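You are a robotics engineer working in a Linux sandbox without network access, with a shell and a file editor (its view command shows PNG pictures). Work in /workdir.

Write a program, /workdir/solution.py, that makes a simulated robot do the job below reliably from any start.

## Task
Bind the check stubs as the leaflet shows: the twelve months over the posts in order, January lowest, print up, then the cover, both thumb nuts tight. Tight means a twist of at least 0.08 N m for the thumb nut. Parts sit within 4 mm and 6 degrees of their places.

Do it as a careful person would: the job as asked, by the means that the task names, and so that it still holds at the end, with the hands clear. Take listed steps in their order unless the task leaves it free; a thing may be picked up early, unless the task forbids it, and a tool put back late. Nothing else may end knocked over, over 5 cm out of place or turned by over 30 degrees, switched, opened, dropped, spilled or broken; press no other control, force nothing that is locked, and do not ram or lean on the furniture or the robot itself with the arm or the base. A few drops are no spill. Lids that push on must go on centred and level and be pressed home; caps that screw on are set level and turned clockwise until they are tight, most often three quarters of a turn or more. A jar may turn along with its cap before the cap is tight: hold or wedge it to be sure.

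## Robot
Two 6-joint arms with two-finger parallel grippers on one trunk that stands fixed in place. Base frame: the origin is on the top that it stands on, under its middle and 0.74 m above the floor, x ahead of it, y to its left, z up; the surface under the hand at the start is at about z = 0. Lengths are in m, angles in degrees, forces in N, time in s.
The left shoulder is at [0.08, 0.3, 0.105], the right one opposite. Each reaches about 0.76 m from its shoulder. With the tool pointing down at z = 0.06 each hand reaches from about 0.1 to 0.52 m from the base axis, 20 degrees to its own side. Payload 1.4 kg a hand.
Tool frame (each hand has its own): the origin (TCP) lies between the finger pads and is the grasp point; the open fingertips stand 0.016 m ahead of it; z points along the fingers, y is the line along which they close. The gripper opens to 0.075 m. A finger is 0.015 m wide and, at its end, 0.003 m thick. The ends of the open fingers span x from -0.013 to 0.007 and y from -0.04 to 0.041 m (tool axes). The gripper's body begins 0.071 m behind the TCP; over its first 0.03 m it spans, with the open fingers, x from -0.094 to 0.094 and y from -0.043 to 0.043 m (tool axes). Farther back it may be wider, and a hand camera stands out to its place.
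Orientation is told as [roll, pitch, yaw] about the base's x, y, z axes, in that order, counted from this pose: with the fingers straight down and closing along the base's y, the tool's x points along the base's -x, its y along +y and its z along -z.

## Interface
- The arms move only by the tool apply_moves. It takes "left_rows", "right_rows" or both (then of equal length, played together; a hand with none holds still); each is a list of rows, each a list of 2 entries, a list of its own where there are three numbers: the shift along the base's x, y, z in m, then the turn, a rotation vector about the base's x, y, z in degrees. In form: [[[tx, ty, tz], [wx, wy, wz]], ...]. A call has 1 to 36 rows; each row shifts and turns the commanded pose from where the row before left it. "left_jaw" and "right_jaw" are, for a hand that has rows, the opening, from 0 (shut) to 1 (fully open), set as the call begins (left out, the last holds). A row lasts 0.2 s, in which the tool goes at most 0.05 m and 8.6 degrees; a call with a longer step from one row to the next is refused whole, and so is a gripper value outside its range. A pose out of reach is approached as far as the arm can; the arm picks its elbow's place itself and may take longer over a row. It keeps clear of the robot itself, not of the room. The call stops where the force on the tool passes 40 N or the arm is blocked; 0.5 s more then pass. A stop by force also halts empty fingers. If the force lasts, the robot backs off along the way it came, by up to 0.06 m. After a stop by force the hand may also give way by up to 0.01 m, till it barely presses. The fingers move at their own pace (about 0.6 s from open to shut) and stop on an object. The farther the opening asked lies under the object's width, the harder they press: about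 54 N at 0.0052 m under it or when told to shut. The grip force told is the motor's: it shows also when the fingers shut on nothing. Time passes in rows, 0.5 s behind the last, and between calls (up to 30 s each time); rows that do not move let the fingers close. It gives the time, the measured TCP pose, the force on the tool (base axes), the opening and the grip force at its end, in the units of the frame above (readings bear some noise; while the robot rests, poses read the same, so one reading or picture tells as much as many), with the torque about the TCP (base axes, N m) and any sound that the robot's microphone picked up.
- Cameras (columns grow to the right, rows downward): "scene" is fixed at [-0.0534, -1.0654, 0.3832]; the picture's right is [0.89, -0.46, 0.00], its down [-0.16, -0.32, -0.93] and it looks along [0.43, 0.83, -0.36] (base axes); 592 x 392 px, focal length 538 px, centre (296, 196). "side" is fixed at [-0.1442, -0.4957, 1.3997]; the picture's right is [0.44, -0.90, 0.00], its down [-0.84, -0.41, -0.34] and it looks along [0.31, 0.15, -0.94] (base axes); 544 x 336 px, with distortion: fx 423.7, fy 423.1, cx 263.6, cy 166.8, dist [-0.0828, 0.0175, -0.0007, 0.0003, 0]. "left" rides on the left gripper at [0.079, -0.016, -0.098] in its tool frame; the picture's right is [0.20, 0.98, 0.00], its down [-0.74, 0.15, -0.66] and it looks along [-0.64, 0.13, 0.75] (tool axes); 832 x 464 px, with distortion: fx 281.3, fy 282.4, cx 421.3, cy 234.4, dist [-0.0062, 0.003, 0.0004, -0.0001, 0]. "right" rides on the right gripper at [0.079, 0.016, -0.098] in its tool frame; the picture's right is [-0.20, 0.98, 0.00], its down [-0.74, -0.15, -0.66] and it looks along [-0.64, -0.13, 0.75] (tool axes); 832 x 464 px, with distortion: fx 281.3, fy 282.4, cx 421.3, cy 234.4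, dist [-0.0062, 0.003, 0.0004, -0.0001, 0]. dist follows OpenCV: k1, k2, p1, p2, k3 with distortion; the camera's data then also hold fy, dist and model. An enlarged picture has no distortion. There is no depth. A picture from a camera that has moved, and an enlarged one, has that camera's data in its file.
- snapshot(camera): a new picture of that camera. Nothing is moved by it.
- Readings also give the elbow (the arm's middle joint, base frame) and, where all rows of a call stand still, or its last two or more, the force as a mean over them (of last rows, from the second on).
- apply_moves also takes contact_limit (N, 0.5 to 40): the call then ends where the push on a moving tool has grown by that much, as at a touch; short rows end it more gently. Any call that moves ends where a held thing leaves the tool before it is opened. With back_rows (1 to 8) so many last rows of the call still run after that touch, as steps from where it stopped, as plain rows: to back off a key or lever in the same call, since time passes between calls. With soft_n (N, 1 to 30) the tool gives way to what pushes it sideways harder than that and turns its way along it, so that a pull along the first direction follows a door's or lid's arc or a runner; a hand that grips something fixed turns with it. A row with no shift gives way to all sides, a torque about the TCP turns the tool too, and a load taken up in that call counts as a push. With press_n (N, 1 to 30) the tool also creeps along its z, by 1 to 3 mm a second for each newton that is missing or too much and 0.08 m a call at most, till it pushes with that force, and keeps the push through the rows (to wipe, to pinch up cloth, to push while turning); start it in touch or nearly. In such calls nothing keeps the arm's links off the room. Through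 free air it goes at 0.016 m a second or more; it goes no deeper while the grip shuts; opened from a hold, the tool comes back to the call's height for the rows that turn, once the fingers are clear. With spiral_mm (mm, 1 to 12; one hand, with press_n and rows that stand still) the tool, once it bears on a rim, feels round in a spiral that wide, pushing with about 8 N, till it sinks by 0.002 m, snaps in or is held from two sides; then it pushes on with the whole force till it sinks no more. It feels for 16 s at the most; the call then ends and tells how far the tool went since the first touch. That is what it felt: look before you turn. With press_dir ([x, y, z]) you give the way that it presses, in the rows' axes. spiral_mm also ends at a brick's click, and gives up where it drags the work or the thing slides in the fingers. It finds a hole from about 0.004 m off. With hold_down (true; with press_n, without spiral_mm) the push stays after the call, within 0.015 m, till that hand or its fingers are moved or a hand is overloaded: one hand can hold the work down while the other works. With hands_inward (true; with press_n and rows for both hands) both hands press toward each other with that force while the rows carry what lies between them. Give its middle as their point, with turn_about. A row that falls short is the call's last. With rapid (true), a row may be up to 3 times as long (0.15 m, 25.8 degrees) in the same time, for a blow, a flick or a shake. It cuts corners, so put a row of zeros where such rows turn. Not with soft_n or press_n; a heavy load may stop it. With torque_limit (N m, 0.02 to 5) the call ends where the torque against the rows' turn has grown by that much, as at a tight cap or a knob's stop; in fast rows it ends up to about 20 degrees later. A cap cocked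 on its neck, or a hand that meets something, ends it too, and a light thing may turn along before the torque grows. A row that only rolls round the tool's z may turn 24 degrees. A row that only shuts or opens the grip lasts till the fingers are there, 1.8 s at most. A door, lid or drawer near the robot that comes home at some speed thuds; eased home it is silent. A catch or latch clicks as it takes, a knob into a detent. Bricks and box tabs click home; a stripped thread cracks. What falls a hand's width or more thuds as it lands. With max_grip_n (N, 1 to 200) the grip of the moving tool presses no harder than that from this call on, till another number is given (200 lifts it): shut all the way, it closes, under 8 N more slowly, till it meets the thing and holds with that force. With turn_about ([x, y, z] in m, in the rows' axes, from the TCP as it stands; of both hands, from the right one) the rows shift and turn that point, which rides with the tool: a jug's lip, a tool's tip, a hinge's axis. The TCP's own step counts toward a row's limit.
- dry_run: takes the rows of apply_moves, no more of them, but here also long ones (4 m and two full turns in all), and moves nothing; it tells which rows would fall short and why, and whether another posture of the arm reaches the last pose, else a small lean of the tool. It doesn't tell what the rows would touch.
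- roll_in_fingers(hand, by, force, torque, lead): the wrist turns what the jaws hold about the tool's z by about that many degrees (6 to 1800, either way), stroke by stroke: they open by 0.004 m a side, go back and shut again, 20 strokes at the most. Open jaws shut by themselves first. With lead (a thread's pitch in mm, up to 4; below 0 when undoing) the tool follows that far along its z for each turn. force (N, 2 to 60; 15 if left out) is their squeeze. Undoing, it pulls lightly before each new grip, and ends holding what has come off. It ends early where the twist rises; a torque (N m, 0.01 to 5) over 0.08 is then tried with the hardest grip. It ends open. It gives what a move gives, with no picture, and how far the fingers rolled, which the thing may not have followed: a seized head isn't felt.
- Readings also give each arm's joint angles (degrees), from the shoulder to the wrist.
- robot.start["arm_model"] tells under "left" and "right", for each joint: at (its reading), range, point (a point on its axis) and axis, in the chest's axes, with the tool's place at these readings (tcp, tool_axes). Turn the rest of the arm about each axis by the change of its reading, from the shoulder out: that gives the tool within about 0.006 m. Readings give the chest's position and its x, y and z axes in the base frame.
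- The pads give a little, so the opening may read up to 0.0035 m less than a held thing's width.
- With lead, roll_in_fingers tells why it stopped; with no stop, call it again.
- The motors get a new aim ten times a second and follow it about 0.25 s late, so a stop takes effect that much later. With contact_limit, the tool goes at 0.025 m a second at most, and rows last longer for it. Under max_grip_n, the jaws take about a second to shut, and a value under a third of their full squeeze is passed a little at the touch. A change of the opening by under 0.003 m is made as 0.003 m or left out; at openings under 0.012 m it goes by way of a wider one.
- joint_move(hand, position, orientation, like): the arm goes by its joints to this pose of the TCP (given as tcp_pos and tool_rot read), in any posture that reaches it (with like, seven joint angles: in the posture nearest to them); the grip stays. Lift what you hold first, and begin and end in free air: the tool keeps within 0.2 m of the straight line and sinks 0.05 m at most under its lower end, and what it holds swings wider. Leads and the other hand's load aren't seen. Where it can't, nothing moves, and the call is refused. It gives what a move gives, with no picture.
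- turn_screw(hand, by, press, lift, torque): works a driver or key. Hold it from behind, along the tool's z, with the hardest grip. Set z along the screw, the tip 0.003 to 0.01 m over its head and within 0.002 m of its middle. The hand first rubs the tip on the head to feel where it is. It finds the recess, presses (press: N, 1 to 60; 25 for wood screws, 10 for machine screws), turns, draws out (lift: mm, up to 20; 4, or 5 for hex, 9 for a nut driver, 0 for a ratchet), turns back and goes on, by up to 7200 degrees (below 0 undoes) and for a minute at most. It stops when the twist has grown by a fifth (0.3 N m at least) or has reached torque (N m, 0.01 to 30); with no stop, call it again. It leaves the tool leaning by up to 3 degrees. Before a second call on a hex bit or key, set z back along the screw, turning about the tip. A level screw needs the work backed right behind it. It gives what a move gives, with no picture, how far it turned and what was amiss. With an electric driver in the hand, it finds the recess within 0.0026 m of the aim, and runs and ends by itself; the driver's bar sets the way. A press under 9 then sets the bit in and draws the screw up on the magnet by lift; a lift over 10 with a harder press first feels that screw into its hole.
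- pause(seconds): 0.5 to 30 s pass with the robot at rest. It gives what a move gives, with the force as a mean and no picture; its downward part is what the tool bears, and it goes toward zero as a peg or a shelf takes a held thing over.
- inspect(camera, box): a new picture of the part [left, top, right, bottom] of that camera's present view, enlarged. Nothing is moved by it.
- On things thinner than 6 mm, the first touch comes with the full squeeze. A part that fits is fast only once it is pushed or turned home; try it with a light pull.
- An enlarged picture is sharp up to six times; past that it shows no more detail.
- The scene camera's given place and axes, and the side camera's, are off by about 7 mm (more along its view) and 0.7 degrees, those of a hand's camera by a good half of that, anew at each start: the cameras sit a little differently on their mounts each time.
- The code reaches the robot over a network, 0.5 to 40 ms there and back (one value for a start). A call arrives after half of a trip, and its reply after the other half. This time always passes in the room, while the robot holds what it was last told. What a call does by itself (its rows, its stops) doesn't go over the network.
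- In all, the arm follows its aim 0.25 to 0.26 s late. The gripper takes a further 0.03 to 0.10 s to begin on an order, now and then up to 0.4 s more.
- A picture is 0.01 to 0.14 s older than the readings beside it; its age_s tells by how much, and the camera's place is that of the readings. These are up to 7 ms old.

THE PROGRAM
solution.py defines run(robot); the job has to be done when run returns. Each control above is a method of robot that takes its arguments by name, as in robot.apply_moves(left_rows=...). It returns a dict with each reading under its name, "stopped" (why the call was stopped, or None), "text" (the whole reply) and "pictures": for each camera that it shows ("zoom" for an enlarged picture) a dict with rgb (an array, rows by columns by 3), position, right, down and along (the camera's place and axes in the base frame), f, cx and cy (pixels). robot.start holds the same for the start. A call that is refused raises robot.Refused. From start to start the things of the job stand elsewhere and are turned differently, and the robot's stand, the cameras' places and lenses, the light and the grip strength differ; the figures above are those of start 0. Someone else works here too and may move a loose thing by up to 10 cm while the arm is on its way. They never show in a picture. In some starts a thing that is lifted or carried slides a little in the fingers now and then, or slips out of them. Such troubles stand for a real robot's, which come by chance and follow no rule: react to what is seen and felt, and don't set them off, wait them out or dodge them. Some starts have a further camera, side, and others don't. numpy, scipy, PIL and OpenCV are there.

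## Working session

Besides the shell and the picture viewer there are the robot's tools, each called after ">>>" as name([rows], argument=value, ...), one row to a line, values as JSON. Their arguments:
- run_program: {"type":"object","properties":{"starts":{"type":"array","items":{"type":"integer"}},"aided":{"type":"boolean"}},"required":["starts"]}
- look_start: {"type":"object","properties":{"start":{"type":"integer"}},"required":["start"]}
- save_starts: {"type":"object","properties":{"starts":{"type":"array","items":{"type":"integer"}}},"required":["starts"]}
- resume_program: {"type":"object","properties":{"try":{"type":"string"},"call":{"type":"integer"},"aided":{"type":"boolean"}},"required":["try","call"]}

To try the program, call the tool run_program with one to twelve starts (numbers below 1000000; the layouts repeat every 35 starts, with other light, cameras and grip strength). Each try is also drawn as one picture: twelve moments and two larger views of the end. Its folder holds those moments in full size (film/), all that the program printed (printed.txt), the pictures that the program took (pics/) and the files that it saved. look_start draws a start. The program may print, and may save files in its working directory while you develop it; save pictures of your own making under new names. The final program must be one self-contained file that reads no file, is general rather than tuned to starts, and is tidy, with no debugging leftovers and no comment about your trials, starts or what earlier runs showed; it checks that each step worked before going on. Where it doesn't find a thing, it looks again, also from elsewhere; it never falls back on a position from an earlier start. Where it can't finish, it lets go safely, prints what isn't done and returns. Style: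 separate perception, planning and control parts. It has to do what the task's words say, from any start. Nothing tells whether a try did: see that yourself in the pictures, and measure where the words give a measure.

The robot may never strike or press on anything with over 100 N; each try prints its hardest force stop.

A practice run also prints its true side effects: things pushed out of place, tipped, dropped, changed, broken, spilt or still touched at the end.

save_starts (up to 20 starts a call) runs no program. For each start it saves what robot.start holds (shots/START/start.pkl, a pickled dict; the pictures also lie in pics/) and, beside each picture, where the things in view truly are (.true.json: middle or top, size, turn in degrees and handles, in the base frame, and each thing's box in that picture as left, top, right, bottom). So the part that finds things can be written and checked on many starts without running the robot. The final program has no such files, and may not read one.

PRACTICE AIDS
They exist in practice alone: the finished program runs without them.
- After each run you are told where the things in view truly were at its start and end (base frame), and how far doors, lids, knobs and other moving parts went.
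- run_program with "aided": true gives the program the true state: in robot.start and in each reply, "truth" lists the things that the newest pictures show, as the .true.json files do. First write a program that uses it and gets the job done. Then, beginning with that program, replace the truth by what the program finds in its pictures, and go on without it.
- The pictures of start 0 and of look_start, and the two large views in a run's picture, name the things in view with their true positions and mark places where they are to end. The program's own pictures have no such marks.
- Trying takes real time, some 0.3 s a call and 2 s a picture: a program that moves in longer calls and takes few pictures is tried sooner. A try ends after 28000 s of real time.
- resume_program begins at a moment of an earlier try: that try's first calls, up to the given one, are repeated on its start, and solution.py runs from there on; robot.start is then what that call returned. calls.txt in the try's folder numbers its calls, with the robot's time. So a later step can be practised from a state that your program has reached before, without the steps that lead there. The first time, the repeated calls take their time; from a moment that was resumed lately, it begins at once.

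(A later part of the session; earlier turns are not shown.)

```bash
cd /workdir && cat src/50_space.py src/52_obstacles.py src/54_viewpoints.py src/56_plans.py
```

```text
# ================================================================ planning

# Spheres (x, y, z, radius) that cover the hand, in the tool's frame; a finger's y counts from its gripping face.
FINGER_SPHERES = np.array([(x, out, z, radius) for z, out, radius, row in (
    (14.8, 1.4, 1.5, (-4.5, 0, 4.3)), (10, 1.9, 2.0, (-9, -3, 3.8)), (4, 2.4, 2.6, (-14, -6, 3.2)),
    (-4, 3.2, 3.5, (-20, -10, 2.5)), (-14, 4.4, 4.8, (-28, -13, 1.5)), (-26, 7, 8, (-38, -20, -2)),
    (-42, 11, 13, (-52, -28, -6)), (-60, 14, 16, (-80, -48, -10))) for x in row]) * MM
BODY_SPHERES = np.array([(x, y, -77, 23) for x in (-14, -36, -58, -80) for y in (-28, -9, 9, 28)]
                        + [(-44, 0, z, 40) for z in (-110, -140, -170)]) * MM
CAMERA_SPHERES = np.array([(86, 17, -106, 25), (55, 12, -112, 16), (27, 7, -119, 16), (0, 3, -124, 16)]) * MM
LEAF_SPHERES = np.array([(x, y, -5, 8) for x in np.linspace(-48, 48, 9) for y in np.linspace(-21, 21, 4)]) * MM
NUT_SPHERES = np.array([(0, 0, -6.5, 10.5)]) * MM
# Spheres along the links: how far along the chain from the shoulder, and the radius.
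LINK_SPHERES = np.array([(along, 40 * MM) for along in np.arange(0.4, 1.9, 0.2)]
                        + [(along, 45 * MM) for along in (2.0, 2.5, 3.0)])
UPPER_ARM_RADIUS = 44 * MM


def spheres_of(name):
    return NUT_SPHERES if name in NUTS else LEAF_SPHERES


def carry_spheres(frame, spheres):
    return np.column_stack([carry(frame, spheres[:, :3]), spheres[:, 3]])


def hand_spheres(hand, opening):
    finger = FINGER_SPHERES + [0, opening / 2, 0, 0]
    return np.vstack([finger, finger * [1, -1, 1, 1], BODY_SPHERES,
                      CAMERA_SPHERES * [1, 1 if hand == "right" else -1, 1, 1]])


def segment_distance(points, start, end):
    run = end - start
    share = np.clip(((points - start) * run).sum(-1) / (run * run).sum(-1), 0, 1)
    return np.linalg.norm(points - start - share[..., None] * run, axis=-1)


@dataclass
class Box:
    """An obstacle: a box in a frame, grown by a rounding."""
    frame: np.ndarray
    low: tuple
    high: tuple
    rounding: float = 0.0

    def distance(self, points):
        local = carry(inverse(self.frame), points)
        beyond = np.maximum(self.low - local, local - self.high)
        return np.linalg.norm(np.maximum(beyond, 0), axis=-1) + np.minimum(beyond.max(-1), 0) - self.rounding

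    def bounds(self):
        corners = carry(self.frame, box_corners(self.low, self.high))
        return corners.min(0) - self.rounding, corners.max(0) + self.rounding


def clearance(boxes, centres, radii, enough=50 * MM):
    """For each set of spheres, the least gap to the boxes, counted up to `enough`."""
    gaps = np.full(len(centres), enough)
    lows, highs = centres.min(0) - radii[:, None] - enough, centres.max(0) + radii[:, None] + enough
    for box in boxes:
        near = ((lows < box.bounds[1]) & (highs > box.bounds[0])).all(-1)
        if near.any():
            gaps = np.minimum(gaps, (box.distance(centres[:, near]) - radii[near]).min(-1))
    return gaps


class Router:
    """Finds ways for one arm, with what it carries, between obstacles."""
    JOINT_MARGIN = 2 * DEG
    TRAVEL_GAP = 22 * MM
    WEIGHTS = np.array([1.0, 1.0, 0.8, 0.5, 0.45, 0.35])

    def __init__(self, model, boxes, carried):
        self.model, self.boxes, self.carried = model, boxes, carried

    def gaps(self, postures):
        """For each posture, the least gap to the obstacles, or between the hand and its own upper arm."""
        chain, tool = self.model.skeleton(np.atleast_2d(postures))
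        carried = self.carried[:, :3] @ np.swapaxes(tool[:, :3, :3], 1, 2) + tool[:, None, :3, 3]
        links = np.maximum(0, 1 - np.abs(LINK_SPHERES[:, :1] - np.arange(4))) @ chain
        centres, radii = np.concatenate([links, carried], 1), np.r_[LINK_SPHERES[:, 1], self.carried[:, 3]]
        own = segment_distance(carried, chain[:, :1], chain[:, 1:2]) - self.carried[:, 3] - UPPER_ARM_RADIUS
        return np.minimum(clearance(self.boxes, centres, radii, 1.2 * self.TRAVEL_GAP), own.min(1))

    def strain(self, tools, gap=0.7 * MM):
        """For an array of tool poses: 0 if at ease, more near a joint's end, endless if out of reach or in touch."""
        postures = self.model.joints(tools)
        margins = self.model.linkage.margin(postures)
        strain = np.where(margins > self.JOINT_MARGIN, np.maximum(0, 2 - margins / (4 * DEG)), np.inf)
        reached = np.isfinite(strain)
        if reached.any():
            strain[reached] += np.where(self.gaps(postures[reached]) > gap, 0, np.inf)
        return strain

    def length(self, step):
        return np.linalg.norm(step * self.WEIGHTS, axis=-1)

    def route(self, start, goal):
        """Postures that lead from start to goal, or None. The gap may narrow towards the ends to theirs."""
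        ends = np.array([start, goal])
        end_gaps = self.gaps(ends) - 2 * MM

        def free(a, b):
            postures = np.linspace(a, b, 2 + int(self.length(b - a) / (1.2 * DEG)))
            away = self.length(postures[:, None] - ends)
            needed = np.minimum((end_gaps + np.maximum(away - 2 * DEG, 0) * 1.0 * MM / DEG).min(1), self.TRAVEL_GAP)
            return all((self.gaps(postures[part]) >= needed[part]).all() for part in (np.s_[::6], np.s_[:]))

        if free(start, goal):
            return [goal]
        random = np.random.default_rng(1)
        path = self.search(start, goal, free, random)
        return None if path is None else self.shorten(path, free, random)[1:]

    def search(self, start, goal, free, random):
        """Grows a tree from either end until the two meet."""
        low, high = self.model.linkage.limits.T + [[self.JOINT_MARGIN + 1 * DEG], [-self.JOINT_MARGIN - 1 * DEG]]
        trees = [[[start]], [[goal]]]
        for attempt in range(600):
            own, other = trees[attempt % 2], trees[1 - attempt % 2]
            spread = min(8 + 0.4 * attempt, 40) * DEG / np.sqrt(self.WEIGHTS)
            aim = np.clip(start + random.random() * (goal - start) + random.normal(size=6) * spread, low, high)
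            branch = min(own, key=lambda branch: self.length(branch[-1] - aim))
            aim = branch[-1] + (aim - branch[-1]) * min(1, 25 * DEG / self.length(aim - branch[-1]))
            if self.model.linkage.margin(aim) < self.JOINT_MARGIN or not free(branch[-1], aim):
                continue
            own.append(branch + [aim])
            facing = min(other, key=lambda branch: self.length(branch[-1] - aim))
            if free(aim, facing[-1]):
                path = own[-1] + facing[::-1]
                return path if attempt % 2 == 0 else path[::-1]
        return None

    def shorten(self, path, free, random):
        for _ in range(25):
            if len(path) < 3:
                break
            first, second = np.sort(random.choice(len(path) - 1, 2, replace=False))
            a, b = (path[k] + random.random() * (path[k + 1] - path[k]) for k in (first, second))
            if free(a, b):
                path = path[:first + 1] + [a, b] + path[second + 1:]
        kept = [path[0]]
        for here, ahead in zip(path[1:], path[2:]):
            if not free(kept[-1], ahead):
                kept.append(here)
        return kept + [path[-1]]
PARKED = (-25, -10, 75, 80, 0, 0)
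PART_ROUNDING = 1.5 * MM


def capsule(start, end, radius):
    return Box(pose(start, facing(end - start)), (0, 0, 0), (0, 0, norm(end - start)), radius)


def leaning_board(foot, half_width):
    return Box(foot @ pose(turn=rotation(Y * LEAFLET_LEAN)), (0, -half_width, 0), (0.2, half_width, LEAFLET_HEIGHT), 5 * MM)


def robot_boxes(models, hand):
    """The mast, the arms' feet, and the other arm where it is parked."""
    boxes = [capsule(Z * 0, Z * 0.06, 57 * MM), capsule(Z * 0.09, np.array([-0.1, 0.0, 0.7]), 40 * MM)]
    for other, model in models.items():
        foot = pose(model.linkage.foot)
        boxes += [Box(foot, (-0.02, -0.02, 0), (0.02, 0.02, 0.105), 22 * MM), Box(foot, (-0.036, -0.102, 0), (0.036, 0.102, 0.01))]
        if other != hand:
            chain, tool = model.skeleton(posture(other, PARKED))
            boxes += [capsule(start, end, 45 * MM) for start, end in zip(chain, chain[1:])]
            boxes += [capsule(chain[0], chain[0] + Z * 0.02, 62 * MM), Box(tool, (-0.1, -0.06, -0.19), (0.11, 0.06, 0.02))]
    return boxes


def ground_boxes(scene):
    table = Box(np.eye(4), (-1, -2, -0.1), (2, 2, 0))
    return [table] if scene.mat is None else [table, Box(scene.mat, MAT_SIZE * [-0.5, -0.5, -1], MAT_SIZE * [0.5, 0.5, 0])]


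def thing_boxes(scene, without=()):
    """All that stands on the table; until the file is found, all the room in which something might."""
    if FILE not in scene.things:
        return [Box(np.eye(4), (0.22, -2, 0), (2, 2, MAT_TOP + BASE_SIZE[2] + POST_HEIGHT + 15 * MM)),
                Box(np.eye(4), (-1, -2, 0), (2, 2, CLOTH_HEIGHT)), leaning_board(pose((0.44, 0, 0)), 2)]
    file, half = scene.things[FILE], COVER_SIZE * [0.5, 0.5, 0]
    boxes = [Box(frame, *bounds_of(name), PART_ROUNDING) for name, frame in scene.bodies().items() if name not in without]
    boxes += [Box(file, post, post + Z * (POST_HEIGHT - POST_RADIUS), POST_RADIUS + PART_ROUNDING) for post in HOLES]
    boxes += [Box(file, -half, half + Z * stack_height(scene.stack)), leaning_board(scene.leaflet, LEAFLET_WIDTH / 2 + 10 * MM)]
    for frame, size in scene.cloths:
        for inset, height in ((8 * MM, 0.4 * CLOTH_HEIGHT), (35 * MM, CLOTH_HEIGHT)):
            boxes.append(Box(frame, np.r_[inset - size / 2, 0], np.r_[size / 2 - inset, height]))
    return boxes


def router_for(scene, hand, opening, without=()):
    """A router for an arm, with what it holds; the other arm is taken to be parked."""
    models, carried = scene.belief.models, hand_spheres(hand, opening)
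    if scene.held and scene.held.name not in without:
        carried = np.vstack([carried, carry_spheres(models[hand].mount @ scene.held.frame, spheres_of(scene.held.name))])
    return Router(models[hand], robot_boxes(models, hand) + ground_boxes(scene) + thing_boxes(scene, without), carried)
class Viewpoints:
    """Postures from which a hand's camera looks down on the table."""
    AREA = np.stack(np.meshgrid(np.arange(0.04, 0.53, 0.04), np.arange(-0.66, 0.67, 0.04), [0.015]), -1).reshape(-1, 3)

    def __init__(self, model, picture):
        self.model, self.lens = model, View(picture)
        hide_gripper(self.lens, inverse(model.mount), FULL_OPENING)
        self.room = cv2.distanceTransform(np.pad(1 - self.lens.hidden, 1), cv2.DIST_L2, 3)[1:-1, 1:-1]
        low, high = np.radians([[-100, -40, 30, 0, -55, -110], [100, 60, 140, 84, 55, 110]])
        postures = np.random.default_rng(0).uniform(low, high, (12000, 6))
        cameras = model.forward(postures) @ model.mount
        self.postures = postures[(cameras[:, 2, 2] < -0.35) & (cameras[:, 2, 3] > 0.12) & (cameras[:, 0, 3] > 0.0)]

    def quality(self, postures, points, radius):
        """How well each posture shows a thing of that radius at each point, from 0 to 1."""
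        cameras = self.model.forward(postures) @ self.model.mount
        rays = points - cameras[:, None, :3, 3]
        local, distance = rays @ cameras[:, :3, :3], np.linalg.norm(rays, axis=-1)
        pixels = np.clip(self.lens.project(local), 0, [self.lens.width - 1, self.lens.height - 1]).astype(int)
        whole = self.room[pixels[..., 1], pixels[..., 0]] * local[..., 2] > radius * self.lens.focal[0]
        steep = -rays[..., 2] / distance
        return whole * np.clip(5 * steep - 2.8, 0, 1) * np.clip((READING_RANGE - distance) / 0.12, 0, 1)

    def clear(self, router):
        return self.postures[router.gaps(self.postures) > router.TRAVEL_GAP]

    def sweep(self, router, count, radius=55 * MM):
        """Postures that together show the work area; each shows most of what the earlier ones left out."""
        postures = self.clear(router)[:1500]
        quality, wanted = self.quality(postures, self.AREA, radius), np.ones(len(self.AREA))
        for _ in range(count):
            best = (quality @ wanted).argmax()
            wanted *= 1 - 0.85 * quality[best]
            quality[best] = 0
            yield postures[best]

    def close_to(self, router, point, radius, tried=()):
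        """A posture that shows a point from nearby, away from the camera places tried, and how well it does."""
        postures = self.clear(router)
        places = (self.model.forward(postures) @ self.model.mount)[:, :3, 3]
        worth = self.quality(postures, point[None], radius)[:, 0] / np.maximum(np.linalg.norm(places - point, axis=1), 0.2)
        for place in tried:
            worth *= np.minimum(np.linalg.norm(places - place, axis=1) / 0.12, 1)
        return postures[worth.argmax()], worth.max()
APPROACH = 45 * MM
HOVER, ENTRY = 8 * MM, 9 * MM


@dataclass
class Grip:
    """How a hand is to take a part: the tool's pose in the part's frame, and the opening to come with."""
    hand: str
    tool: np.ndarray
    opening: float


@dataclass
class Move:
    """A grip, and the pose to let the part go at; without a pose it goes to the file."""
    cost: float = math.inf
    grip: Grip = None
    spot: np.ndarray = None


def leaning_tool(about, lean):
    """The tool pointing down, leant about its closing line and then turned about the upright."""
    return rotation(Z * about) @ rotation(Y * lean) @ TOOL_DOWN


def grip_pose(turn, depth, along=0.0):
    """The tool's pose with that turn, the fingertips `depth` below the part's top and `along` its x."""
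    lowest = (FINGER_TIP * [1, 0, 1] @ turn[2]).min()
    return pose(X * along - turn[:, 2] * [1, 1, 0] * 12 * MM - Z * (depth + lowest), turn)


def varied_best(costs, tools, count=6):
    """Indices of a few cheap tool poses that differ from each other."""
    costs, chosen = costs.copy(), []
    while len(chosen) < count and np.isfinite(costs.min()):
        chosen.append(costs.argmin())
        costs[np.linalg.norm(tools - tools[chosen[-1]], axis=(1, 2)) < 0.3] = np.inf
    return np.array(chosen, int)


class Planner:
    """Chooses how to take a part so that it can be brought to the file, at once or after setting it down.

    A planner for a kind of part adds `grips` (tool poses and how much each is disliked) and their `delivery` costs.
    """
    SIDE_ROOMS = (6.5 * MM, 3.5 * MM)
    DETOUR, DEAD_END = 3.0, 50.0

    def __init__(self, scene):
        self.scene = scene
        self.failed = []

    def picking(self, hand, name, frames, tools):
        """For a part at each of the frames and each tool pose: the cost of taking it so, and the opening."""
        tools = frames[:, None] @ tools
        costs, openings = np.full(tools.shape[:2], np.inf), np.zeros(tools.shape[:2])
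        for rank, room in enumerate(self.SIDE_ROOMS):
            opening, wanted = size_of(name)[1] + 2 * room, np.isinf(costs)
            router = router_for(self.scene, hand, opening, [name])
            costs[wanted], openings[wanted] = router.strain(tools[wanted]) + 0.7 * rank, opening
            wanted &= np.isfinite(costs)
            costs[wanted] += router.strain(raised(APPROACH) @ tools[wanted], 3 * MM) / 2
        return costs, openings

    def taking(self, hand, name):
        """The cost of each grip where the part lies, and the openings. A grip like one that has failed costs more."""
        frame, (tools, dislikes) = self.scene.things[name], self.grips(name)
        (costs,), (openings,) = self.picking(hand, name, frame[None], tools)
        for failed_hand, failed_tool in self.failed:
            apart = np.linalg.norm((frame @ tools - failed_tool) * [1, 1, 1, 8], axis=(1, 2))
            costs += (failed_hand == hand) * 1.5 * np.exp(-apart / 0.4)
        return costs + dislikes, openings

    def at_turn_of(self, name):
        """A planner for the time when all the leaves before this part are on the posts."""
        later = copy.copy(self)
        later.scene = copy.copy(self.scene)
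        later.scene.stack = list(itertools.takewhile(lambda leaf: leaf != name, LEAVES))
        return later

    def direct(self, name):
        """The best way to take a part straight to the file."""
        tools, best = self.grips(name)[0], Move()
        for hand in HANDS:
            costs, openings = self.taking(hand, name)
            costs += self.delivery(hand, name)
            if costs.min() < best.cost:
                best = Move(costs.min(), Grip(hand, tools[costs.argmin()], openings[costs.argmin()]))
        return best

    def detour(self, name):
        """The best way to take a part now to a place from which it can go to the file when its turn comes."""
        tools, best = self.grips(name)[0], Move()
        spots = self.spots(name)
        onward = self.at_turn_of(name).onward(name, spots)
        for hand in HANDS:
            costs, openings = self.taking(hand, name)
            chosen = varied_best(costs, tools)
            totals = self.picking(hand, name, spots, tools[chosen])[0] + costs[chosen] + onward[:, None] + self.DETOUR
            if totals.min(initial=np.inf) < best.cost:
                spot, index = np.unravel_index(totals.argmin(), totals.shape)
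                best = Move(totals.min(), Grip(hand, tools[chosen[index]], openings[chosen[index]]), spots[spot])
        return best

    def onward(self, name, spots):
        """The cost of getting a part that is let go at each of these poses to the file."""
        rests = np.array([self.rest(name, spot) for spot in spots]).reshape(-1, 4, 4)
        (tools, dislikes), onward = self.grips(name), self.DEAD_END + 10 * (1 - rests[:, 2, 2])
        for hand in HANDS:
            costs = self.delivery(hand, name) + dislikes
            chosen = varied_best(costs, tools)
            totals = self.picking(hand, name, rests, tools[chosen])[0] + costs[chosen]
            onward = np.minimum(onward, totals.min(1, initial=np.inf))
        return onward + np.linalg.norm(spots[:, :2, 3] - self.scene.things[FILE][:2, 3], axis=1)

    def plan(self, name):
        direct = self.direct(name)
        return direct if direct.cost < self.DETOUR + 1 else min(direct, self.detour(name), key=lambda move: move.cost)

    def precaution(self, name):
        """A move that takes a part away while it can be, if the growing stack would wall it in; else None."""
        def ease(planner):
            return min(planner.taking(hand, name)[0].min() for hand in HANDS)

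        later = ease(self.at_turn_of(name))
        if later > self.DETOUR and ease(self) < later - 0.5:
            move = self.detour(name)
            return move if move.cost < self.DEAD_END else None
        return None

    def way_out(self, hand, name, tool):
        """The best pose to set a part down at that is held with this tool pose; None if there is none."""
        spots = self.spots(name)
        costs = self.picking(hand, name, spots, tool[None])[0][:, 0] + self.at_turn_of(name).onward(name, spots)
        return spots[costs.argmin()] if np.isfinite(costs.min(initial=np.inf)) else None

    def spots(self, name, count=400):
        """Level poses for a part, on the mat or before it, with room around."""
        scene, reach = self.scene, MAT_SIZE[:2] / 2 - 30 * MM
        drawn = np.random.default_rng(2).uniform([-reach[0] - 0.12, -reach[1], -math.pi], [*reach, math.pi], (4000, 3))
        spots = np.array([scene.mat @ flat_pose(x, y, size_of(name)[2], yaw) for x, y, yaw in drawn])
        spheres = spheres_of(name)
        centres = spheres[:, :3] @ np.swapaxes(spots[:, :3, :3], 1, 2) + spots[:, None, :3, 3]
        gaps = clearance(thing_boxes(scene, [name]) + robot_boxes(scene.belief.models, None), centres, spheres[:, 3])
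        free = []
        for spot in spots[(gaps > 12 * MM) & (spots[:, 0, 3] > 0.1)]:
            ground = scene.ground_under(name, spot)
            if ground is not None and len(free) < count:
                free.append(raised(ground - MAT_TOP) @ spot)
        return np.array(free).reshape(-1, 4, 4)

    def rest(self, name, spot):
        """Where a part that is let go at a pose comes to lie."""
        return spot
```

```bash
cd /workdir && cat src/57_leaf_plans.py src/58_nut_plans.py src/60_arm.py src/62_worker.py
```

```text
class LeafPlanner(Planner):
    LEANS = np.array([np.eye(4)] + [pose(turn=rotation(axis * 4 * DEG)) for axis in (X, -X, Y, -Y)])

    @staticmethod
    @functools.cache
    def grips(name):
        """Grips across a leaf's width. A lean towards the camera shows a post best."""
        tools, dislikes = [], []
        for about, lean, along, spare in itertools.product((0, 180), range(-35, 31, 5), range(-42, 43, 14), (2, 4)):
            tools.append(grip_pose(leaning_tool(about * DEG, lean * DEG), size_of(name)[2] - spare * MM, along * MM))
            dislikes.append(abs(lean + 20) / 40 + (along / 30) ** 2 + (spare - 2) / 2)
        return np.array(tools), np.array(dislikes)

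    def delivery(self, hand, name):
        return self.threading(hand, name, self.grips(name)[0])[0]

    def over_posts(self, name, height):
        """A leaf's pose with its underside that high over the posts' tips."""
        return self.scene.things[FILE] @ raised(POST_HEIGHT + size_of(name)[2] + height)

    def threading(self, hand, name, tools):
        """For each tool pose in the leaf's frame: the cost, the leaf's lean, and the lowest height that it can go to."""
        router = router_for(self.scene, hand, size_of(name)[1] + 2 * self.SIDE_ROOMS[0], [name])
        entry = sum(router.strain(self.over_posts(name, height) @ self.LEANS[:, None] @ tools) / 2
                    for height in (HOVER, -ENTRY)) + 1.5 * (np.arange(len(self.LEANS)) > 0)[:, None]
        costs, leans, lowest = entry.min(0), self.LEANS[entry.argmin(0)], np.full(len(tools), -ENTRY)
        seat = stack_height(self.scene.stack) - POST_HEIGHT + 2 * MM
        going = np.isfinite(costs)
        for height in np.linspace(-ENTRY, seat, math.ceil(abs(seat + ENTRY) / (6 * MM)) + 1)[1:]:
            going[going] = np.isfinite(router.strain(self.over_posts(name, height) @ tools[going], 2 * MM))
            lowest[going] = height
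        lowest = np.maximum(lowest, seat)
        return costs + np.maximum(lowest - seat - 55 * MM, 0) / (20 * MM), leans, lowest
@dataclass
class Stroke:
    """A clockwise turn of a nut on its post: the tool's first pose in the frame of the seat, and the angle."""
    cost: float
    hand: str
    tool: np.ndarray
    angle: float


class NutPlanner(Planner):
    SPIN = 15 * DEG
    SPINS = np.array([flat_pose(0, 0, 0, -angle) for angle in np.arange(0, 2 * math.pi - 1e-6, SPIN)])
    SCREWING_LEANS = np.arange(-35, 21, 5) * DEG
    OTHER_LEANS = np.array([30, 50, 60, 90, 145, 155, -50, -60, -90, -145, -155]) * DEG

    def __init__(self, scene):
        super().__init__(scene)
        self.screwing = np.array([grip_pose(leaning_tool(0, lean), NUT_SIZE[2] - 3 * MM) for lean in self.SCREWING_LEANS])
        others = np.array([NUT_MIDDLE @ pose(turn=leaning_tool(0, lean)) @ raised(-12 * MM) for lean in self.OTHER_LEANS])
        self.tools = (self.SPINS @ np.concatenate([self.screwing, others])[:, None]).reshape(-1, 4, 4)
        self.dislikes = np.r_[np.abs(self.SCREWING_LEANS + 10 * DEG) / (30 * DEG), np.ones(len(others))]

    def grips(self, name):
        """Grips across a nut's knurl, from all sides."""
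        return self.tools, np.repeat(self.dislikes, len(self.SPINS))

    def delivery(self, hand, name):
        costs = [stroke.cost for stroke in self.strokes(hand, name, self.screwing)]
        return np.repeat(costs + [np.inf] * len(self.OTHER_LEANS), len(self.SPINS))

    def strokes(self, hand, name, tools, heights=(0.0, THREAD_LENGTH + HOVER)):
        """For each tool pose in the nut's frame, the best stroke with it."""
        router = router_for(self.scene, hand, NUT_SIZE[1] + 2 * self.SIDE_ROOMS[0], [name])
        spun = self.SPINS[:, None] @ tools
        strain = sum(router.strain(self.scene.seat(name) @ raised(height) @ spun, 0.0) for height in heights) / len(heights)
        lengths = (6, 4, 2)
        costs = np.array([sum(np.roll(strain, -k, 0) for k in range(steps + 1)) / (steps + 1) + 6 / steps - 1
                          for steps in lengths])
        best = zip(*np.unravel_index(costs.reshape(-1, len(tools)).argmin(0), costs.shape[:2]), itertools.count())
        return [Stroke(costs[length, first, index], hand, spun[first, index], lengths[length] * self.SPIN)
                for length, first, index in best]

    def best_stroke(self, name):
        """The best stroke of either hand for a nut that sits on its post."""
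        options = [(stroke.cost + dislike, stroke) for hand in HANDS
                   for stroke, dislike in zip(self.strokes(hand, name, self.screwing), self.dislikes)]
        return min(options, key=lambda option: option[0])[1]

    def spots(self, name, count=400):
        """A nut may also be let go on its rim: it then falls upright or, if tipped farther, onto its side."""
        spots = []
        for spot, tip, spin in zip(super().spots(name, count), itertools.cycle((0, 0, 0, 25, 110)), itertools.cycle(self.SPINS)):
            frame = NUT_MIDDLE @ pose(turn=rotation(X * tip * DEG)) @ spin @ inverse(NUT_MIDDLE)
            spots.append(raised((nut_height(frame) - NUT_SIZE[2]) / 2) @ spot @ frame)
        return np.array(spots).reshape(-1, 4, 4)

    def rest(self, name, spot):
        return fallen_flat(spot)
# ================================================================ control

ROW_SHIFT, ROW_TURN, ROWS_PER_CALL = 40 * MM, 7.5 * DEG, 36
STILL = [[0.0, 0.0, 0.0], [0.0, 0.0, 0.0]]


def rows_between(poses):
    shifts = np.diff(poses[:, :3, 3], axis=0)
    spins = rotation_vector(poses[1:, :3, :3] @ np.swapaxes(poses[:-1, :3, :3], 1, 2))
    return np.stack([shifts, spins / DEG], 1)


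class Arm:
    """Moves one arm. Paths are arrays of joint readings; poses are true poses, as far as they are known."""

    def __init__(self, robot, hand, belief):
        self.robot, self.hand, self.belief = robot, hand, belief
        self.model = belief.models[hand]
        self.note(robot.start)

    def note(self, reply, passed=()):
        self.q = self.model.linkage.joints(read_pose(reply, self.hand))
        self.reply, self.opening = reply, reply[self.hand + "_width"]
        self.belief.moved(self.hand, [*passed, self.q])

    @property
    def tool(self):
        return self.model.forward(self.q)

    @property
    def camera(self):
        return self.tool @ self.model.mount

    def paced(self, path, pace):
        """The path cut into rows, with a gentle beginning and end."""
        fine = np.vstack([np.linspace(a, b, 12, endpoint=False) for a, b in zip(path, path[1:])] + [path[-1]])
        sizes = np.linalg.norm(rows_between(self.model.linkage.forward(fine)), axis=2) / [ROW_SHIFT, ROW_TURN / DEG]
        marks = np.r_[0, np.cumsum(np.maximum(sizes.max(1), np.abs(np.diff(fine, axis=0)).max(1) / (10 * DEG)))]
        for count in itertools.count(1):
            speeds = np.minimum(1, 0.4 * np.minimum(np.arange(count), np.arange(count)[::-1]) + 0.3)
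            if pace * speeds.sum() >= marks[-1]:
                break
        wanted = np.r_[0, np.cumsum(speeds)] / speeds.sum() * marks[-1]
        return np.column_stack([np.interp(wanted, marks, joint) for joint in fine.T])

    def follow(self, path, pace=1.0, **limits):
        """Goes from where the arm is through the postures of the path; tells whether nothing stopped it."""
        path = self.paced(np.array([self.q, *path]), pace)
        rows = rows_between(self.model.linkage.forward(path)).tolist()
        for first in range(0, len(rows), ROWS_PER_CALL):
            reply = self.robot.apply_moves(**{self.hand + "_rows": rows[first:first + ROWS_PER_CALL]}, **limits)
            cut_short = reply["stopped"] or "out of reach" in reply["text"]
            self.note(reply, () if cut_short else path[first + 1:first + ROWS_PER_CALL][:-3])
            if cut_short:
                return False
        return True

    def line(self, goal, pace=0.5, **limits):
        """Takes the tool straight to a pose."""
        path = self.model.joints(between(self.tool, goal))[1:]
        return not np.isnan(path).any() and self.follow(path, pace, **limits)

    def miss(self, goal):
        """How far the tool is from a pose; a turn counts by what it does at a leaf's holes."""
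        step = difference(self.tool, goal)
        return norm(step[:3]) + norm(step[3:]) * 35 * MM

    def settle(self, goal, tolerance=0.8 * MM, attempts=5):
        """Corrects for friction and sag until the tool is at the pose."""
        for _ in range(attempts):
            if self.miss(goal) < tolerance:
                return True
            self.line(goal)
        return self.miss(goal) < tolerance

    def set_jaws(self, opening, force=200):
        order = {self.hand + "_rows": [STILL], self.hand + "_jaw": float(np.clip(opening / FULL_OPENING, 0, 1))}
        self.note(self.robot.apply_moves(**order, max_grip_n=force))
class Setback(Exception):
    """A step has not worked out."""


class Worker:
    """The skills that all steps share: looking, searching, travelling, taking up and setting down.

    One arm works at a time, while the other is parked.
    """
    LIFTED = (0, 15, 55, 80, 0, 0)
    CONTACT = 14.0
    SQUEEZE = 20.0
    CLOSE_UP = 50 * MM

    def __init__(self, robot):
        self.robot = robot
        self.belief = Belief({hand: ArmModel(robot.start, hand) for hand in HANDS})
        self.scene = Scene(self.belief)
        self.arms = {hand: Arm(robot, hand, self.belief) for hand in HANDS}
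        self.viewpoints = {hand: Viewpoints(self.arms[hand].model, robot.start["pictures"][hand]) for hand in HANDS}
        self.arm = self.arms[HANDS[0]]
        self.last_seen = {}

    # ---- travelling

    def router(self, hand=None):
        arm = self.arms[hand] if hand else self.arm
        return router_for(self.scene, arm.hand, arm.opening)

    def use(self, hand):
        if hand != self.arm.hand:
            self.park()
            self.arm = self.arms[hand]
        return self.arm

    def park(self):
        self.travel(posture(self.arm.hand, PARKED))

    def travel(self, goal):
        """Takes the working arm to a posture, round all that is in the way."""
        route = self.router().route(self.arm.q, goal) if self.arm.model.linkage.margin(goal) > 0 else None
        if route is None:
            raise Setback("no way found for the arm")
        arrived = self.arm.follow(route)
        self.check_hold()
        if not arrived:
            raise Setback("the arm was stopped on its way")

    def ease_to(self, tool):
        """Goes straight towards a pose until the tool meets something; tells whether it got there."""
        arrived = self.arm.line(tool, contact_limit=self.CONTACT)
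        self.check_hold()
        return arrived

    # ---- looking

    def picture(self, point=None, width=0.0):
        """A picture of the working hand's camera; with a point, enlarged to show that width around it."""
        arm, lens = self.arm, self.viewpoints[self.arm.hand].lens
        if point is None:
            picture = self.robot.snapshot(camera=arm.hand)["pictures"][arm.hand]
        else:
            local, size = carry(inverse(arm.camera), point), np.array([lens.width, lens.height])
            half = size / 2 * np.clip(width / local[2] * lens.focal[1] / lens.height, 1 / 6, 1)
            middle = np.clip(lens.project(local), half, size - half)
            box = np.round(np.r_[middle - half, middle + half]).astype(int).tolist()
            picture = self.robot.inspect(camera=arm.hand, box=box)["pictures"]["zoom"]
        view = View(picture)
        hide_gripper(view, inverse(arm.model.mount), arm.opening)
        return Look(arm.hand, arm.q, view)

    def look(self, discover=False):
        """Takes a picture and takes in all that it shows; gives it with the names of the things seen."""
        look, held = self.picture(), self.scene.held
        if held:
            close = self.picture(nut_middle(self.held_pose()), self.CLOSE_UP) if held.name in NUTS else look
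            if not self.scene.track_held(close):
                raise Setback(f"cannot see how {held.name} lies in the fingers")
            look.view.hide(corners_of(held.name, held.frame))
        seen = self.scene.observe(look, self.scene.discover(look) if discover else ())
        trace("saw", *sorted(name[:3] for name in seen))
        return look, seen

    def sweep(self, count):
        """Goes with either hand in turn through postures that show the table, and pauses at each."""
        for hand in sorted(HANDS, key=lambda hand: hand != self.arm.hand):
            for goal in list(self.viewpoints[hand].sweep(self.router(hand), count)):
                self.use(hand)
                self.travel(goal)
                yield

    def look_around(self, point, radius, count):
        """Goes to so many different postures that show a point from nearby, and pauses at each."""
        tried = []
        for _ in range(count):
            options = {hand: self.viewpoints[hand].close_to(self.router(hand), point, radius, tried) for hand in HANDS}
            hand = max(HANDS, key=lambda hand: options[hand][1] * (1.5 if hand == self.arm.hand else 1))
            self.use(hand)
            self.travel(options[hand][0])
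            tried.append(self.arm.camera[:3, 3])
            yield

    def survey(self):
        for hand, arm in self.arms.items():
            arm.follow([posture(hand, self.LIFTED), posture(hand, PARKED)])
        for count in (5, 9):
            looks = [self.picture() for _ in self.sweep(count)]
            if self.scene.take_stock(looks) and FILE in self.scene.things:
                return looks
        raise Setback("the file was not found")

    def search_leaf(self, name):
        places = [self.last_seen[name]] if name in self.last_seen else []
        for _ in itertools.chain(*(self.look_around(place, 0.1, 2) for place in places), self.sweep(9)):
            if name in self.look(discover=True)[1]:
                return
        raise Setback(f"{name} was not found")

    def lose(self, name, place):
        self.belief.forget(name)
        self.last_seen[name] = np.r_[place[:2], MAT_TOP + size_of(name)[2]]

    # ---- handling

    def tool_for(self, frame):
        """The tool's pose that brings the held part to a pose."""
        return frame @ inverse(self.arm.model.mount @ self.scene.held.frame)

    def held_pose(self):
        return self.arm.camera @ self.scene.held.frame

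    def check_hold(self):
        held = self.scene.held
        if held and abs(self.arm.opening - size_of(held.name)[1] + 1 * MM) > 5 * MM:
            self.lose(held.name, self.held_pose()[:3, 3])
            self.scene.held = None
            raise Setback(f"{held.name} is not in the fingers")

    def confirm(self, name, discover=False):
        """Makes sure that a leaf lies where it is thought to, and that its print names no other."""
        was = self.scene.things[name]
        look, seen = self.look(discover)
        if name not in seen or read_leaf(look.view, self.belief.expect(look.hand, look.q, name)[0]) not in (name, None):
            self.lose(name, was[:3, 3])
            raise Setback(f"{name} is not where it was")
        step = difference(was, self.scene.things[name])
        if norm(step[:3]) > 8 * MM or norm(step[3:]) > 5 * DEG:
            raise Setback(f"{name} has moved")

    def pick(self, name, grip, confirm):
        """Takes a part up. `confirm` looks for it, more widely if told so, and raises a setback if it has moved."""
        def above(height):
            return raised(height) @ self.scene.things[name] @ grip.tool

        arm = self.use(grip.hand)
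        arm.set_jaws(grip.opening)
        self.travel(arm.model.joints(above(APPROACH)))
        confirm(name, True)
        start = arm.tool
        try:
            self.ease_to(above(size_of(name)[2] + 4 * MM))
            confirm(name)
            arm.settle(above(size_of(name)[2] + 3 * MM), 1.2 * MM, 2)
            if not self.ease_to(above(0)) or not arm.settle(above(0), 1.0 * MM, 4) and arm.miss(above(0)) > 3 * MM:
                raise Setback(f"the fingers did not get down beside {name}")
            self.close_on(name)
        finally:
            arm.line(raised(start[2, 3] - arm.tool[2, 3]) @ arm.tool)
        self.check_hold()

    def close_on(self, name):
        opening = self.arm.opening
        self.arm.set_jaws(0, self.SQUEEZE)
        self.scene.held = Held(name, inverse(self.arm.camera) @ self.scene.things[name])
        try:
            self.check_hold()
        except Setback:
            self.arm.set_jaws(opening)
            raise
        self.belief.forget(name)

    def let_go(self, room):
        """Opens the fingers by that much on either side; gives the part's name and where it was let go."""
        name, frame = self.scene.held.name, self.held_pose()
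        self.scene.held = None
        self.arm.set_jaws(size_of(name)[1] + 2 * room)
        return name, frame

    def set_down(self, spot, rest):
        """Lets the held part go at a pose, from which it comes to lie at `rest`."""
        self.travel(self.arm.model.joints(self.tool_for(raised(APPROACH) @ spot)))
        self.look()
        self.arm.line(self.tool_for(raised(8 * MM) @ spot))
        self.ease_to(self.tool_for(raised(0.5 * MM) @ spot))
        name, frame = self.let_go(4 * MM)
        self.belief.place(name, pose(np.r_[frame[:2, 3] - spot[:2, 3], 0.0]) @ rest, Scene.SET_DOWN)
        self.arm.line(raised(APPROACH) @ self.arm.tool)
```

```bash
cd /workdir && cat src/64_binder.py src/80_job.py dev/devrun.py dev/x1.py dev/x3.py dev/x2.py
```

```text
class Binder:
    """Puts the leaves over the posts."""
    STANDOFFS = (-42 * MM, -30 * MM, 72 * MM, 0.0)
    JOSTLED = np.r_[0.6 * MM, 0.6 * MM, 0.0, 0.0, 0.0, 0.4 * DEG]

    def __init__(self, worker):
        self.worker, self.scene = worker, worker.scene
        self.planner = LeafPlanner(self.scene)

    def step(self, name):
        """Does the next thing that brings a leaf nearer to its seat."""
        if name not in self.scene.things:
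            return self.worker.search_leaf(name)
        for later in self.scene.loose_leaves():
            move = later != name and self.planner.precaution(later)
            if move:
                return self.carry_out(later, move)
        return self.carry_out(name, self.planner.plan(name))

    def carry_out(self, name, move):
        if move.grip is None:
            self.worker.lose(name, self.scene.things[name][:3, 3])
            raise Setback(f"no grip found for {name}")
        trace("MOVE", name, move.cost, move.grip.hand, move.grip.tool[:3, 2], move.grip.tool[:3, 3] / MM, move.grip.opening, move.spot is not None and move.spot[:3, 3])
        self.planner.failed.append((move.grip.hand, self.scene.things[name] @ move.grip.tool))
        self.worker.pick(name, move.grip, self.worker.confirm)
        self.worker.look()
        if move.spot is None:
            self.thread(name)
        else:
            self.worker.set_down(move.spot, self.planner.rest(name, move.spot))
        self.planner.failed.pop()

    def way_down(self, name):
        """With the leaf as it now lies in the fingers: its lean over the posts and the lowest height to go to."""
        grip = self.worker.tool_for(np.eye(4))
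        (cost,), (lean,), (lowest,) = self.planner.threading(self.worker.arm.hand, name, grip[None])
        if np.isinf(cost):
            raise Setback(f"{name} cannot be brought over the posts as it is held")
        return lean, lowest

    def thread(self, name):
        worker, arm = self.worker, self.worker.arm
        self.sight_posts(name)
        for _ in range(3):
            if self.enter(name):
                break
        else:
            raise Setback(f"{name} did not go over the posts")
        entry = arm.tool
        try:
            worker.ease_to(worker.tool_for(self.planner.over_posts(name, self.lowest)))
            trace("released at", (inverse(self.scene.seat(name)) @ worker.held_pose())[:3, 3] / MM)
            worker.let_go(LeafPlanner.SIDE_ROOMS[0])
        finally:
            worker.belief.loosen(FILE, self.JOSTLED)
            arm.line(entry)
        look = worker.picture()
        arm.line(raised(HOVER + ENTRY) @ entry)
        self.check_seat(name, look)

    def sight_posts(self, name):
        """Holds the leaf beside the posts, where the camera sees both of them."""
        worker, lean = self.worker, self.way_down(name)[0]
        tools = np.array([worker.tool_for(self.planner.over_posts(name, HOVER + 4 * MM) @ pose(Y * aside) @ lean)
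                          for aside in self.STANDOFFS] + [worker.tool_for(self.planner.over_posts(name, HOVER) @ lean)])
        worker.travel(worker.arm.model.joints(tools[np.isfinite(worker.router().strain(tools, 3 * MM)).argmax()]))
        if FILE not in worker.look()[1]:
            worker.belief.loosen(FILE, 8 * self.JOSTLED)
            if FILE not in worker.look()[1]:
                raise Setback("the file is not where it was")

    def enter(self, name):
        """Brings the leaf's holes over the posts' tips and a little way down; tells whether both went in."""
        def tool_at(height):
            return worker.tool_for(self.planner.over_posts(name, height) @ lean)

        worker, arm, lean = self.worker, self.worker.arm, self.way_down(name)[0]
        arm.line(tool_at(HOVER))
        arm.settle(tool_at(HOVER), 1.5 * MM, 2)
        worker.look()
        lean, self.lowest = self.way_down(name)
        arm.line(tool_at(3 * MM))
        arm.settle(tool_at(3 * MM), 0.8 * MM, 4)
        trace("over the tips", difference(self.planner.over_posts(name, 3 * MM) @ lean, worker.held_pose()) / MMDEG)
        worker.ease_to(tool_at(-ENTRY))
        self.scene.track_held(worker.picture())
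        holes = carry(inverse(self.scene.things[FILE]) @ worker.held_pose(), HOLES - Z * size_of(name)[2])
        trace("holes", (holes - HOLES - Z * POST_HEIGHT) / MM)
        if holes[:, 2].max() < POST_HEIGHT - 4 * MM:
            return True
        worker.belief.loosen(FILE, 2 * self.JOSTLED)
        arm.line(raised(POST_HEIGHT + HOVER - holes[:, 2].min()) @ arm.tool)
        return False

    def check_seat(self, name, first):
        """Makes sure that the leaf has gone down onto the stack."""
        seat = self.scene.seat(name)
        later = (self.worker.picture() for _ in self.worker.look_around(seat[:3, 3], 65 * MM, 3))
        for look in itertools.chain([first], later):
            fit = self.scene.find_on_posts(look, name)
            miss = fit and difference(seat, self.scene.camera(look) @ fit.frame)
            if fit and norm(miss[:3]) < 4 * MM and norm(miss[3:]) < 4 * DEG:
                return self.scene.put_on_stack(look, name, fit)
        raise Setback(f"{name} is not seen on the stack")
class Job:
    """The steps of the leaflet in their order, each tried again after a setback."""
    ATTEMPTS = 10

    def __init__(self, robot):
        self.worker = Worker(robot)
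        self.scene = self.worker.scene
        self.binder = Binder(self.worker)

    def do(self):
        if FILE not in self.scene.things:
            looks = self.worker.survey()
            for name, spot in zip(NUTS, nut_spots(self.scene.pictures(looks), self.scene.footprints())):
                self.worker.belief.place(name, pose(spot + Z * 4 * MM), Scene.STANDING)
                for _ in self.worker.look_around(spot, 25 * MM, 2):
                    self.worker.look(True)
                    self.worker.picture(spot, 50 * MM)
        for name in LEAVES:
            self.persist(lambda: name in self.scene.stack, lambda: self.binder.step(name))

    def persist(self, done, step):
        for _ in range(self.ATTEMPTS):
            if done():
                return
            trace("CHECKPOINT", self)
            try:
                step()
            except Setback as setback:
                trace("SETBACK", setback)
                if self.scene.held:
                    raise
        raise Setback("too many attempts")


def run(robot):
    job = Job(robot)
    job.do()
    job.worker.park()
# appended to development builds only
import pickle, os, sys, traceback, time
MMDEG = np.array([MM] * 3 + [DEG] * 3)
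np.set_printoptions(suppress=True, linewidth=200, precision=2)
_D = dict(calls=0, pics=0, job=None, log=open('trace.txt', 'w'), t0=time.time())
def _fmt(a):
    if isinstance(a, (float, np.floating)): return '%.3g' % a
    return str(a).replace('\n', '')
def trace(*a):
    if a[0] == 'CHECKPOINT':
        job = a[1]; w = job.worker
        pickle.dump(dict(belief=_state(w.belief), scene={k: v for k, v in vars(w.scene).items() if k not in ('belief', 'things', 'held')}, held=w.scene.held and (w.scene.held.name, w.scene.held.frame), hand=w.arm.hand, last=w.last_seen), open('state_%d.pkl' % _D['calls'], 'wb'))
        a = ('CHECKPOINT', 'call', _D['calls'], 'stack', len(w.scene.stack), 'real %d s' % (time.time() - _D['t0']))
    line = ' '.join(map(_fmt, a)); _D['log'].write(line + '\n'); _D['log'].flush()
    if a[0] in ('SETBACK', 'NOTE'): print('call', _D['calls'], line)
def _state(B): return dict(things=dict(B.things), slots=B.slots, covariance=B.covariance, postures=B.postures, models={h: (m.errors, m.mount, m.slack, m.home) for h, m in B.models.items()})
def _load(job, S):
    w = job.worker; B = w.belief; b = S['belief']; B.things.update(b['things']); B.slots, B.covariance, B.postures = b['slots'], b['covariance'], b['postures']
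    for h, m in B.models.items(): m.errors, m.mount, m.slack, m.home = b['models'][h]
    vars(w.scene).update(S['scene']); w.arm = w.arms[S['hand']]; w.last_seen = S['last']
    if S.get('held'): w.scene.held = Held(*S['held'])
class Spy:
    def __init__(s, robot): s.r = robot; s.start = robot.start; s.Refused = robot.Refused
    def __getattr__(s, name):
        def call(**k):
            _D['calls'] += 1; r = getattr(s.r, name)(**k); w = _D['job'].worker
            if name in ('snapshot', 'inspect'):
                p = dict(list(r['pictures'].values())[0]); p['rgb'] = cv2.imencode('.jpg', p['rgb'], [cv2.IMWRITE_JPEG_QUALITY, 98, cv2.IMWRITE_JPEG_SAMPLING_FACTOR, cv2.IMWRITE_JPEG_SAMPLING_FACTOR_444])[1]; held = w.scene.held
                pickle.dump(dict(pic=p, hand=w.arm.hand, q=w.arm.q, opening=w.arm.opening, camera=w.arm.camera, mount=w.arm.model.mount, things=dict(w.scene.things), stack=list(w.scene.stack), held=held and (held.name, held.frame), truth=r.get('truth'), mat=w.scene.mat), open('look_%04d.pkl' % _D['calls'], 'wb'))
                trace('#%d' % _D['calls'], name, *k.values())
            elif name != 'dry_run':
                h = 'left' if 'left_rows' in k or k.get('hand') == 'left' else 'right'
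                extra = [l[:200] for l in r.get('text', '').split('\n') if any(x in l for x in ('out of reach', 'sound', 'heard', 'thud'))]
                trace('#%d' % _D['calls'], h[0], name[:5], len(k.get(h + '_rows', [])), {a: b for a, b in k.items() if 'rows' not in a} or '', 'd', np.round(np.sum([x[0] for x in k.get(h + '_rows', [STILL])], 0) / MM, 1), 't', int(r['clock']), np.round(np.array(r[h + '_tcp_pos']) / MM, 1), 'F', r[h + '_wrist_force'], 'T', r[h + '_torque'], 'w %.1f' % (r[h + '_width'] / MM), r[h + '_grasp_force'], ('STOP ' + r['stopped']) if r.get('stopped') else '', extra or '')
            return r
        return call
def dev_job(robot):
    spy = Spy(robot)
    if RESUME:
        run_, call = RESUME; first = pickle.load(open('/workdir/runs/%s/start.pkl' % run_, 'rb')); spy.start = dict(first, **{k: v for k, v in robot.start.items() if k not in ('pictures', 'arm_model')})
        now = spy.start; spy.start = first; job = _D['job'] = Job(spy)
        for arm in job.worker.arms.values(): arm.note(now if arm.hand + '_tcp_pos' in robot.start else first)
        _load(job, pickle.load(open('/workdir/runs/%s/state_%d.pkl' % (run_, call), 'rb'))); _D['calls'] = call
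    else: first = robot.start; job = _D['job'] = Job(spy)
    pickle.dump(first, open('start.pkl', 'wb'))
    return job
def run(robot):
    job = dev_job(robot)
    try: EXPERIMENT(job)
    except Exception: print(traceback.format_exc()[-900:]); trace(traceback.format_exc())
    print('calls', _D['calls'], 'real %d s' % (time.time() - _D['t0']), 'stack', len(job.scene.stack))
def EXPERIMENT(job): job.do(); job.worker.park()

def nut_confirm(w):
    def confirm(name, wide=False):
        middle = nut_middle(w.scene.things[name])
        w.look(wide)
        look = w.picture(middle, w.CLOSE_UP)
        if not w.scene.follow(look, name) and not w.scene.discover_nut(look, name, middle):
            raise Setback('nut lost')
    return confirm

def EXPERIMENT(job):
    w, S = job.worker, job.scene
    job.persist(lambda: COVER in S.stack, lambda: job.binder.step(COVER))
    P = NutPlanner(S)
    for name in NUTS:
        middle = nut_middle(S.things[name])
        for _ in w.look_around(middle, 25 * MM, 1):
            w.look(); S.discover_nut(w.picture(middle, w.CLOSE_UP), name, middle)
    name = NUTS[0]
    move = P.plan(name)
    w.pick(name, move.grip, nut_confirm(w))
    w.look()
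    arm = w.arm
    st = P.strokes(arm.hand, name, w.tool_for(np.eye(4))[None])[0]
    spin = st.tool @ inverse(w.tool_for(np.eye(4)))
    def at(h, a=0): return w.tool_for(S.seat(name) @ flat_pose(0, 0, h, -a) @ spin)
    def where(*a):
        trace('NOTE', *a, difference(S.seat(name) @ spin, w.held_pose()) / MMDEG, 'F', arm.reply[arm.hand + '_wrist_force'], arm.reply[arm.hand + '_torque'])
    def see():
        S.track_held(w.picture(nut_middle(w.held_pose()), w.CLOSE_UP))
    w.belief.place(TIPS[name], S.seat(name) @ raised(THREAD_LENGTH - NUT_SIZE[2]), np.r_[1.5 * MM, 1.5 * MM, 1.5 * MM, np.full(3, 0.05 * DEG)])
    for a in (st.angle, 0):
        w.travel(arm.model.joints(at(THREAD_LENGTH + 14 * MM, a)))
        w.look()
        look = w.picture(S.things[TIPS[name]][:3, 3], 40 * MM); look.view.hide(corners_of(name, S.held.frame)); S.follow(look, TIPS[name])
        trace('NOTE', 'tip', (inverse(S.things[COVER]) @ S.things[TIPS[name]])[:3, 3] / MM)
    for _ in range(2):
        arm.line(at(THREAD_LENGTH + 3 * MM)); arm.settle(at(THREAD_LENGTH + 3 * MM), 0.6 * MM, 4)
        w.look(); where('over')
    for h in (7, 3):
        ok = arm.line(at(h * MM), contact_limit=6)
        w.look(); where('down', h, ok)
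        if not ok: break
    trace('CHECKPOINT', job)
    for k in range(3):
        h = difference(S.seat(name) @ spin, w.held_pose())[2]
        ok = arm.follow(arm.model.joints(np.array([at(h, a) for a in np.linspace(k, k + 1, 5) * st.angle / 3])), 0.7)
        w.look(); where('turned', ok)
    trace('CHECKPOINT', job)
    if norm(difference(S.seat(name), w.held_pose())[:2]) > 2.5 * MM or h > 9.5 * MM: return
    grip = w.held_pose()
    w.let_go(5 * MM); w.belief.place(name, grip, Scene.SET_DOWN)
    w.look(); S.follow(w.picture(nut_middle(grip), w.CLOSE_UP), name)
    trace('NOTE', 'free', difference(S.seat(name), S.things[name]) / MMDEG)
    trace('CHECKPOINT', job)

def EXPERIMENT(job):
    w, S = job.worker, job.scene
    P = NutPlanner(S); name = NUTS[0]; arm = w.arm; H = arm.hand
    rel = inverse(S.seat(name)) @ w.held_pose(); spin = flat_pose(0, 0, 0, yaw_of(rel))
    def at(h, a=0): return w.tool_for(S.seat(name) @ flat_pose(0, 0, h, -a) @ spin)
    def where(*a):
        d = difference(S.seat(name) @ spin, w.held_pose())
        trace('NOTE', *a, d / MMDEG, 'F', arm.reply[H + '_wrist_force'], arm.reply[H + '_torque']); return d
    def raw(rows, **k):
        r = w.robot.apply_moves(**{H + '_rows': rows}, **k); arm.note(r)
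        trace('NOTE', [l for l in r['text'].split('\n') if not l.startswith(('left_', 'right_', 'clock', 'chest'))], r['stopped'])
    w.look(); where('start')
    arm.line(at(4 * MM)); w.look(); where('pushed')
    raw([STILL] * 10, press_n=5, press_dir=[0, 0, -1]); w.look(); d = where('pressed')
    if d[2] > 8.5 * MM:
        raw([STILL] * 10, press_n=5, press_dir=[0, 0, -1], spiral_mm=3); w.look(); d = where('spiral')
    for k in range(3):
        h = d[2]
        path = arm.model.joints(np.array([at(h, a) for a in np.linspace(k, k + 1, 5) * 30 * DEG]))
        ok = arm.follow(path, 0.7)
        w.look(); d = where('turned', ok)
    trace('CHECKPOINT', job)
    if norm(d[:2]) > 2.5 * MM or h > 9.5 * MM: return
    grip = w.held_pose()
    w.let_go(5 * MM); w.belief.place(name, grip, Scene.SET_DOWN)
    w.look(); S.follow(w.picture(nut_middle(grip), w.CLOSE_UP), name)
    trace('NOTE', 'free', difference(S.seat(name), S.things[name]) / MMDEG)
    trace('CHECKPOINT', job)

def EXPERIMENT(job):
    w, S = job.worker, job.scene
    looks = w.survey()
    todo = list(NUTS)
    for spot in nut_spots(S.pictures(looks), S.footprints()):
        for _ in w.look_around(spot, 25 * MM, 3):
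            w.look(True)
            if S.discover_nut(w.picture(spot, w.CLOSE_UP), todo[0], spot):
                f = S.things[todo.pop(0)]; trace('NOTE', spot / MM, nut_middle(f) / MM, lean_of(f) / DEG)
                if lean_of(f) > 1:
                    for _ in w.look_around(spot + f[:3, 2] * -0.03, 25 * MM, 5): w.picture(spot, 35 * MM)
                break
            trace('NOTE', 'no nut', spot / MM)
        if not todo: break
```

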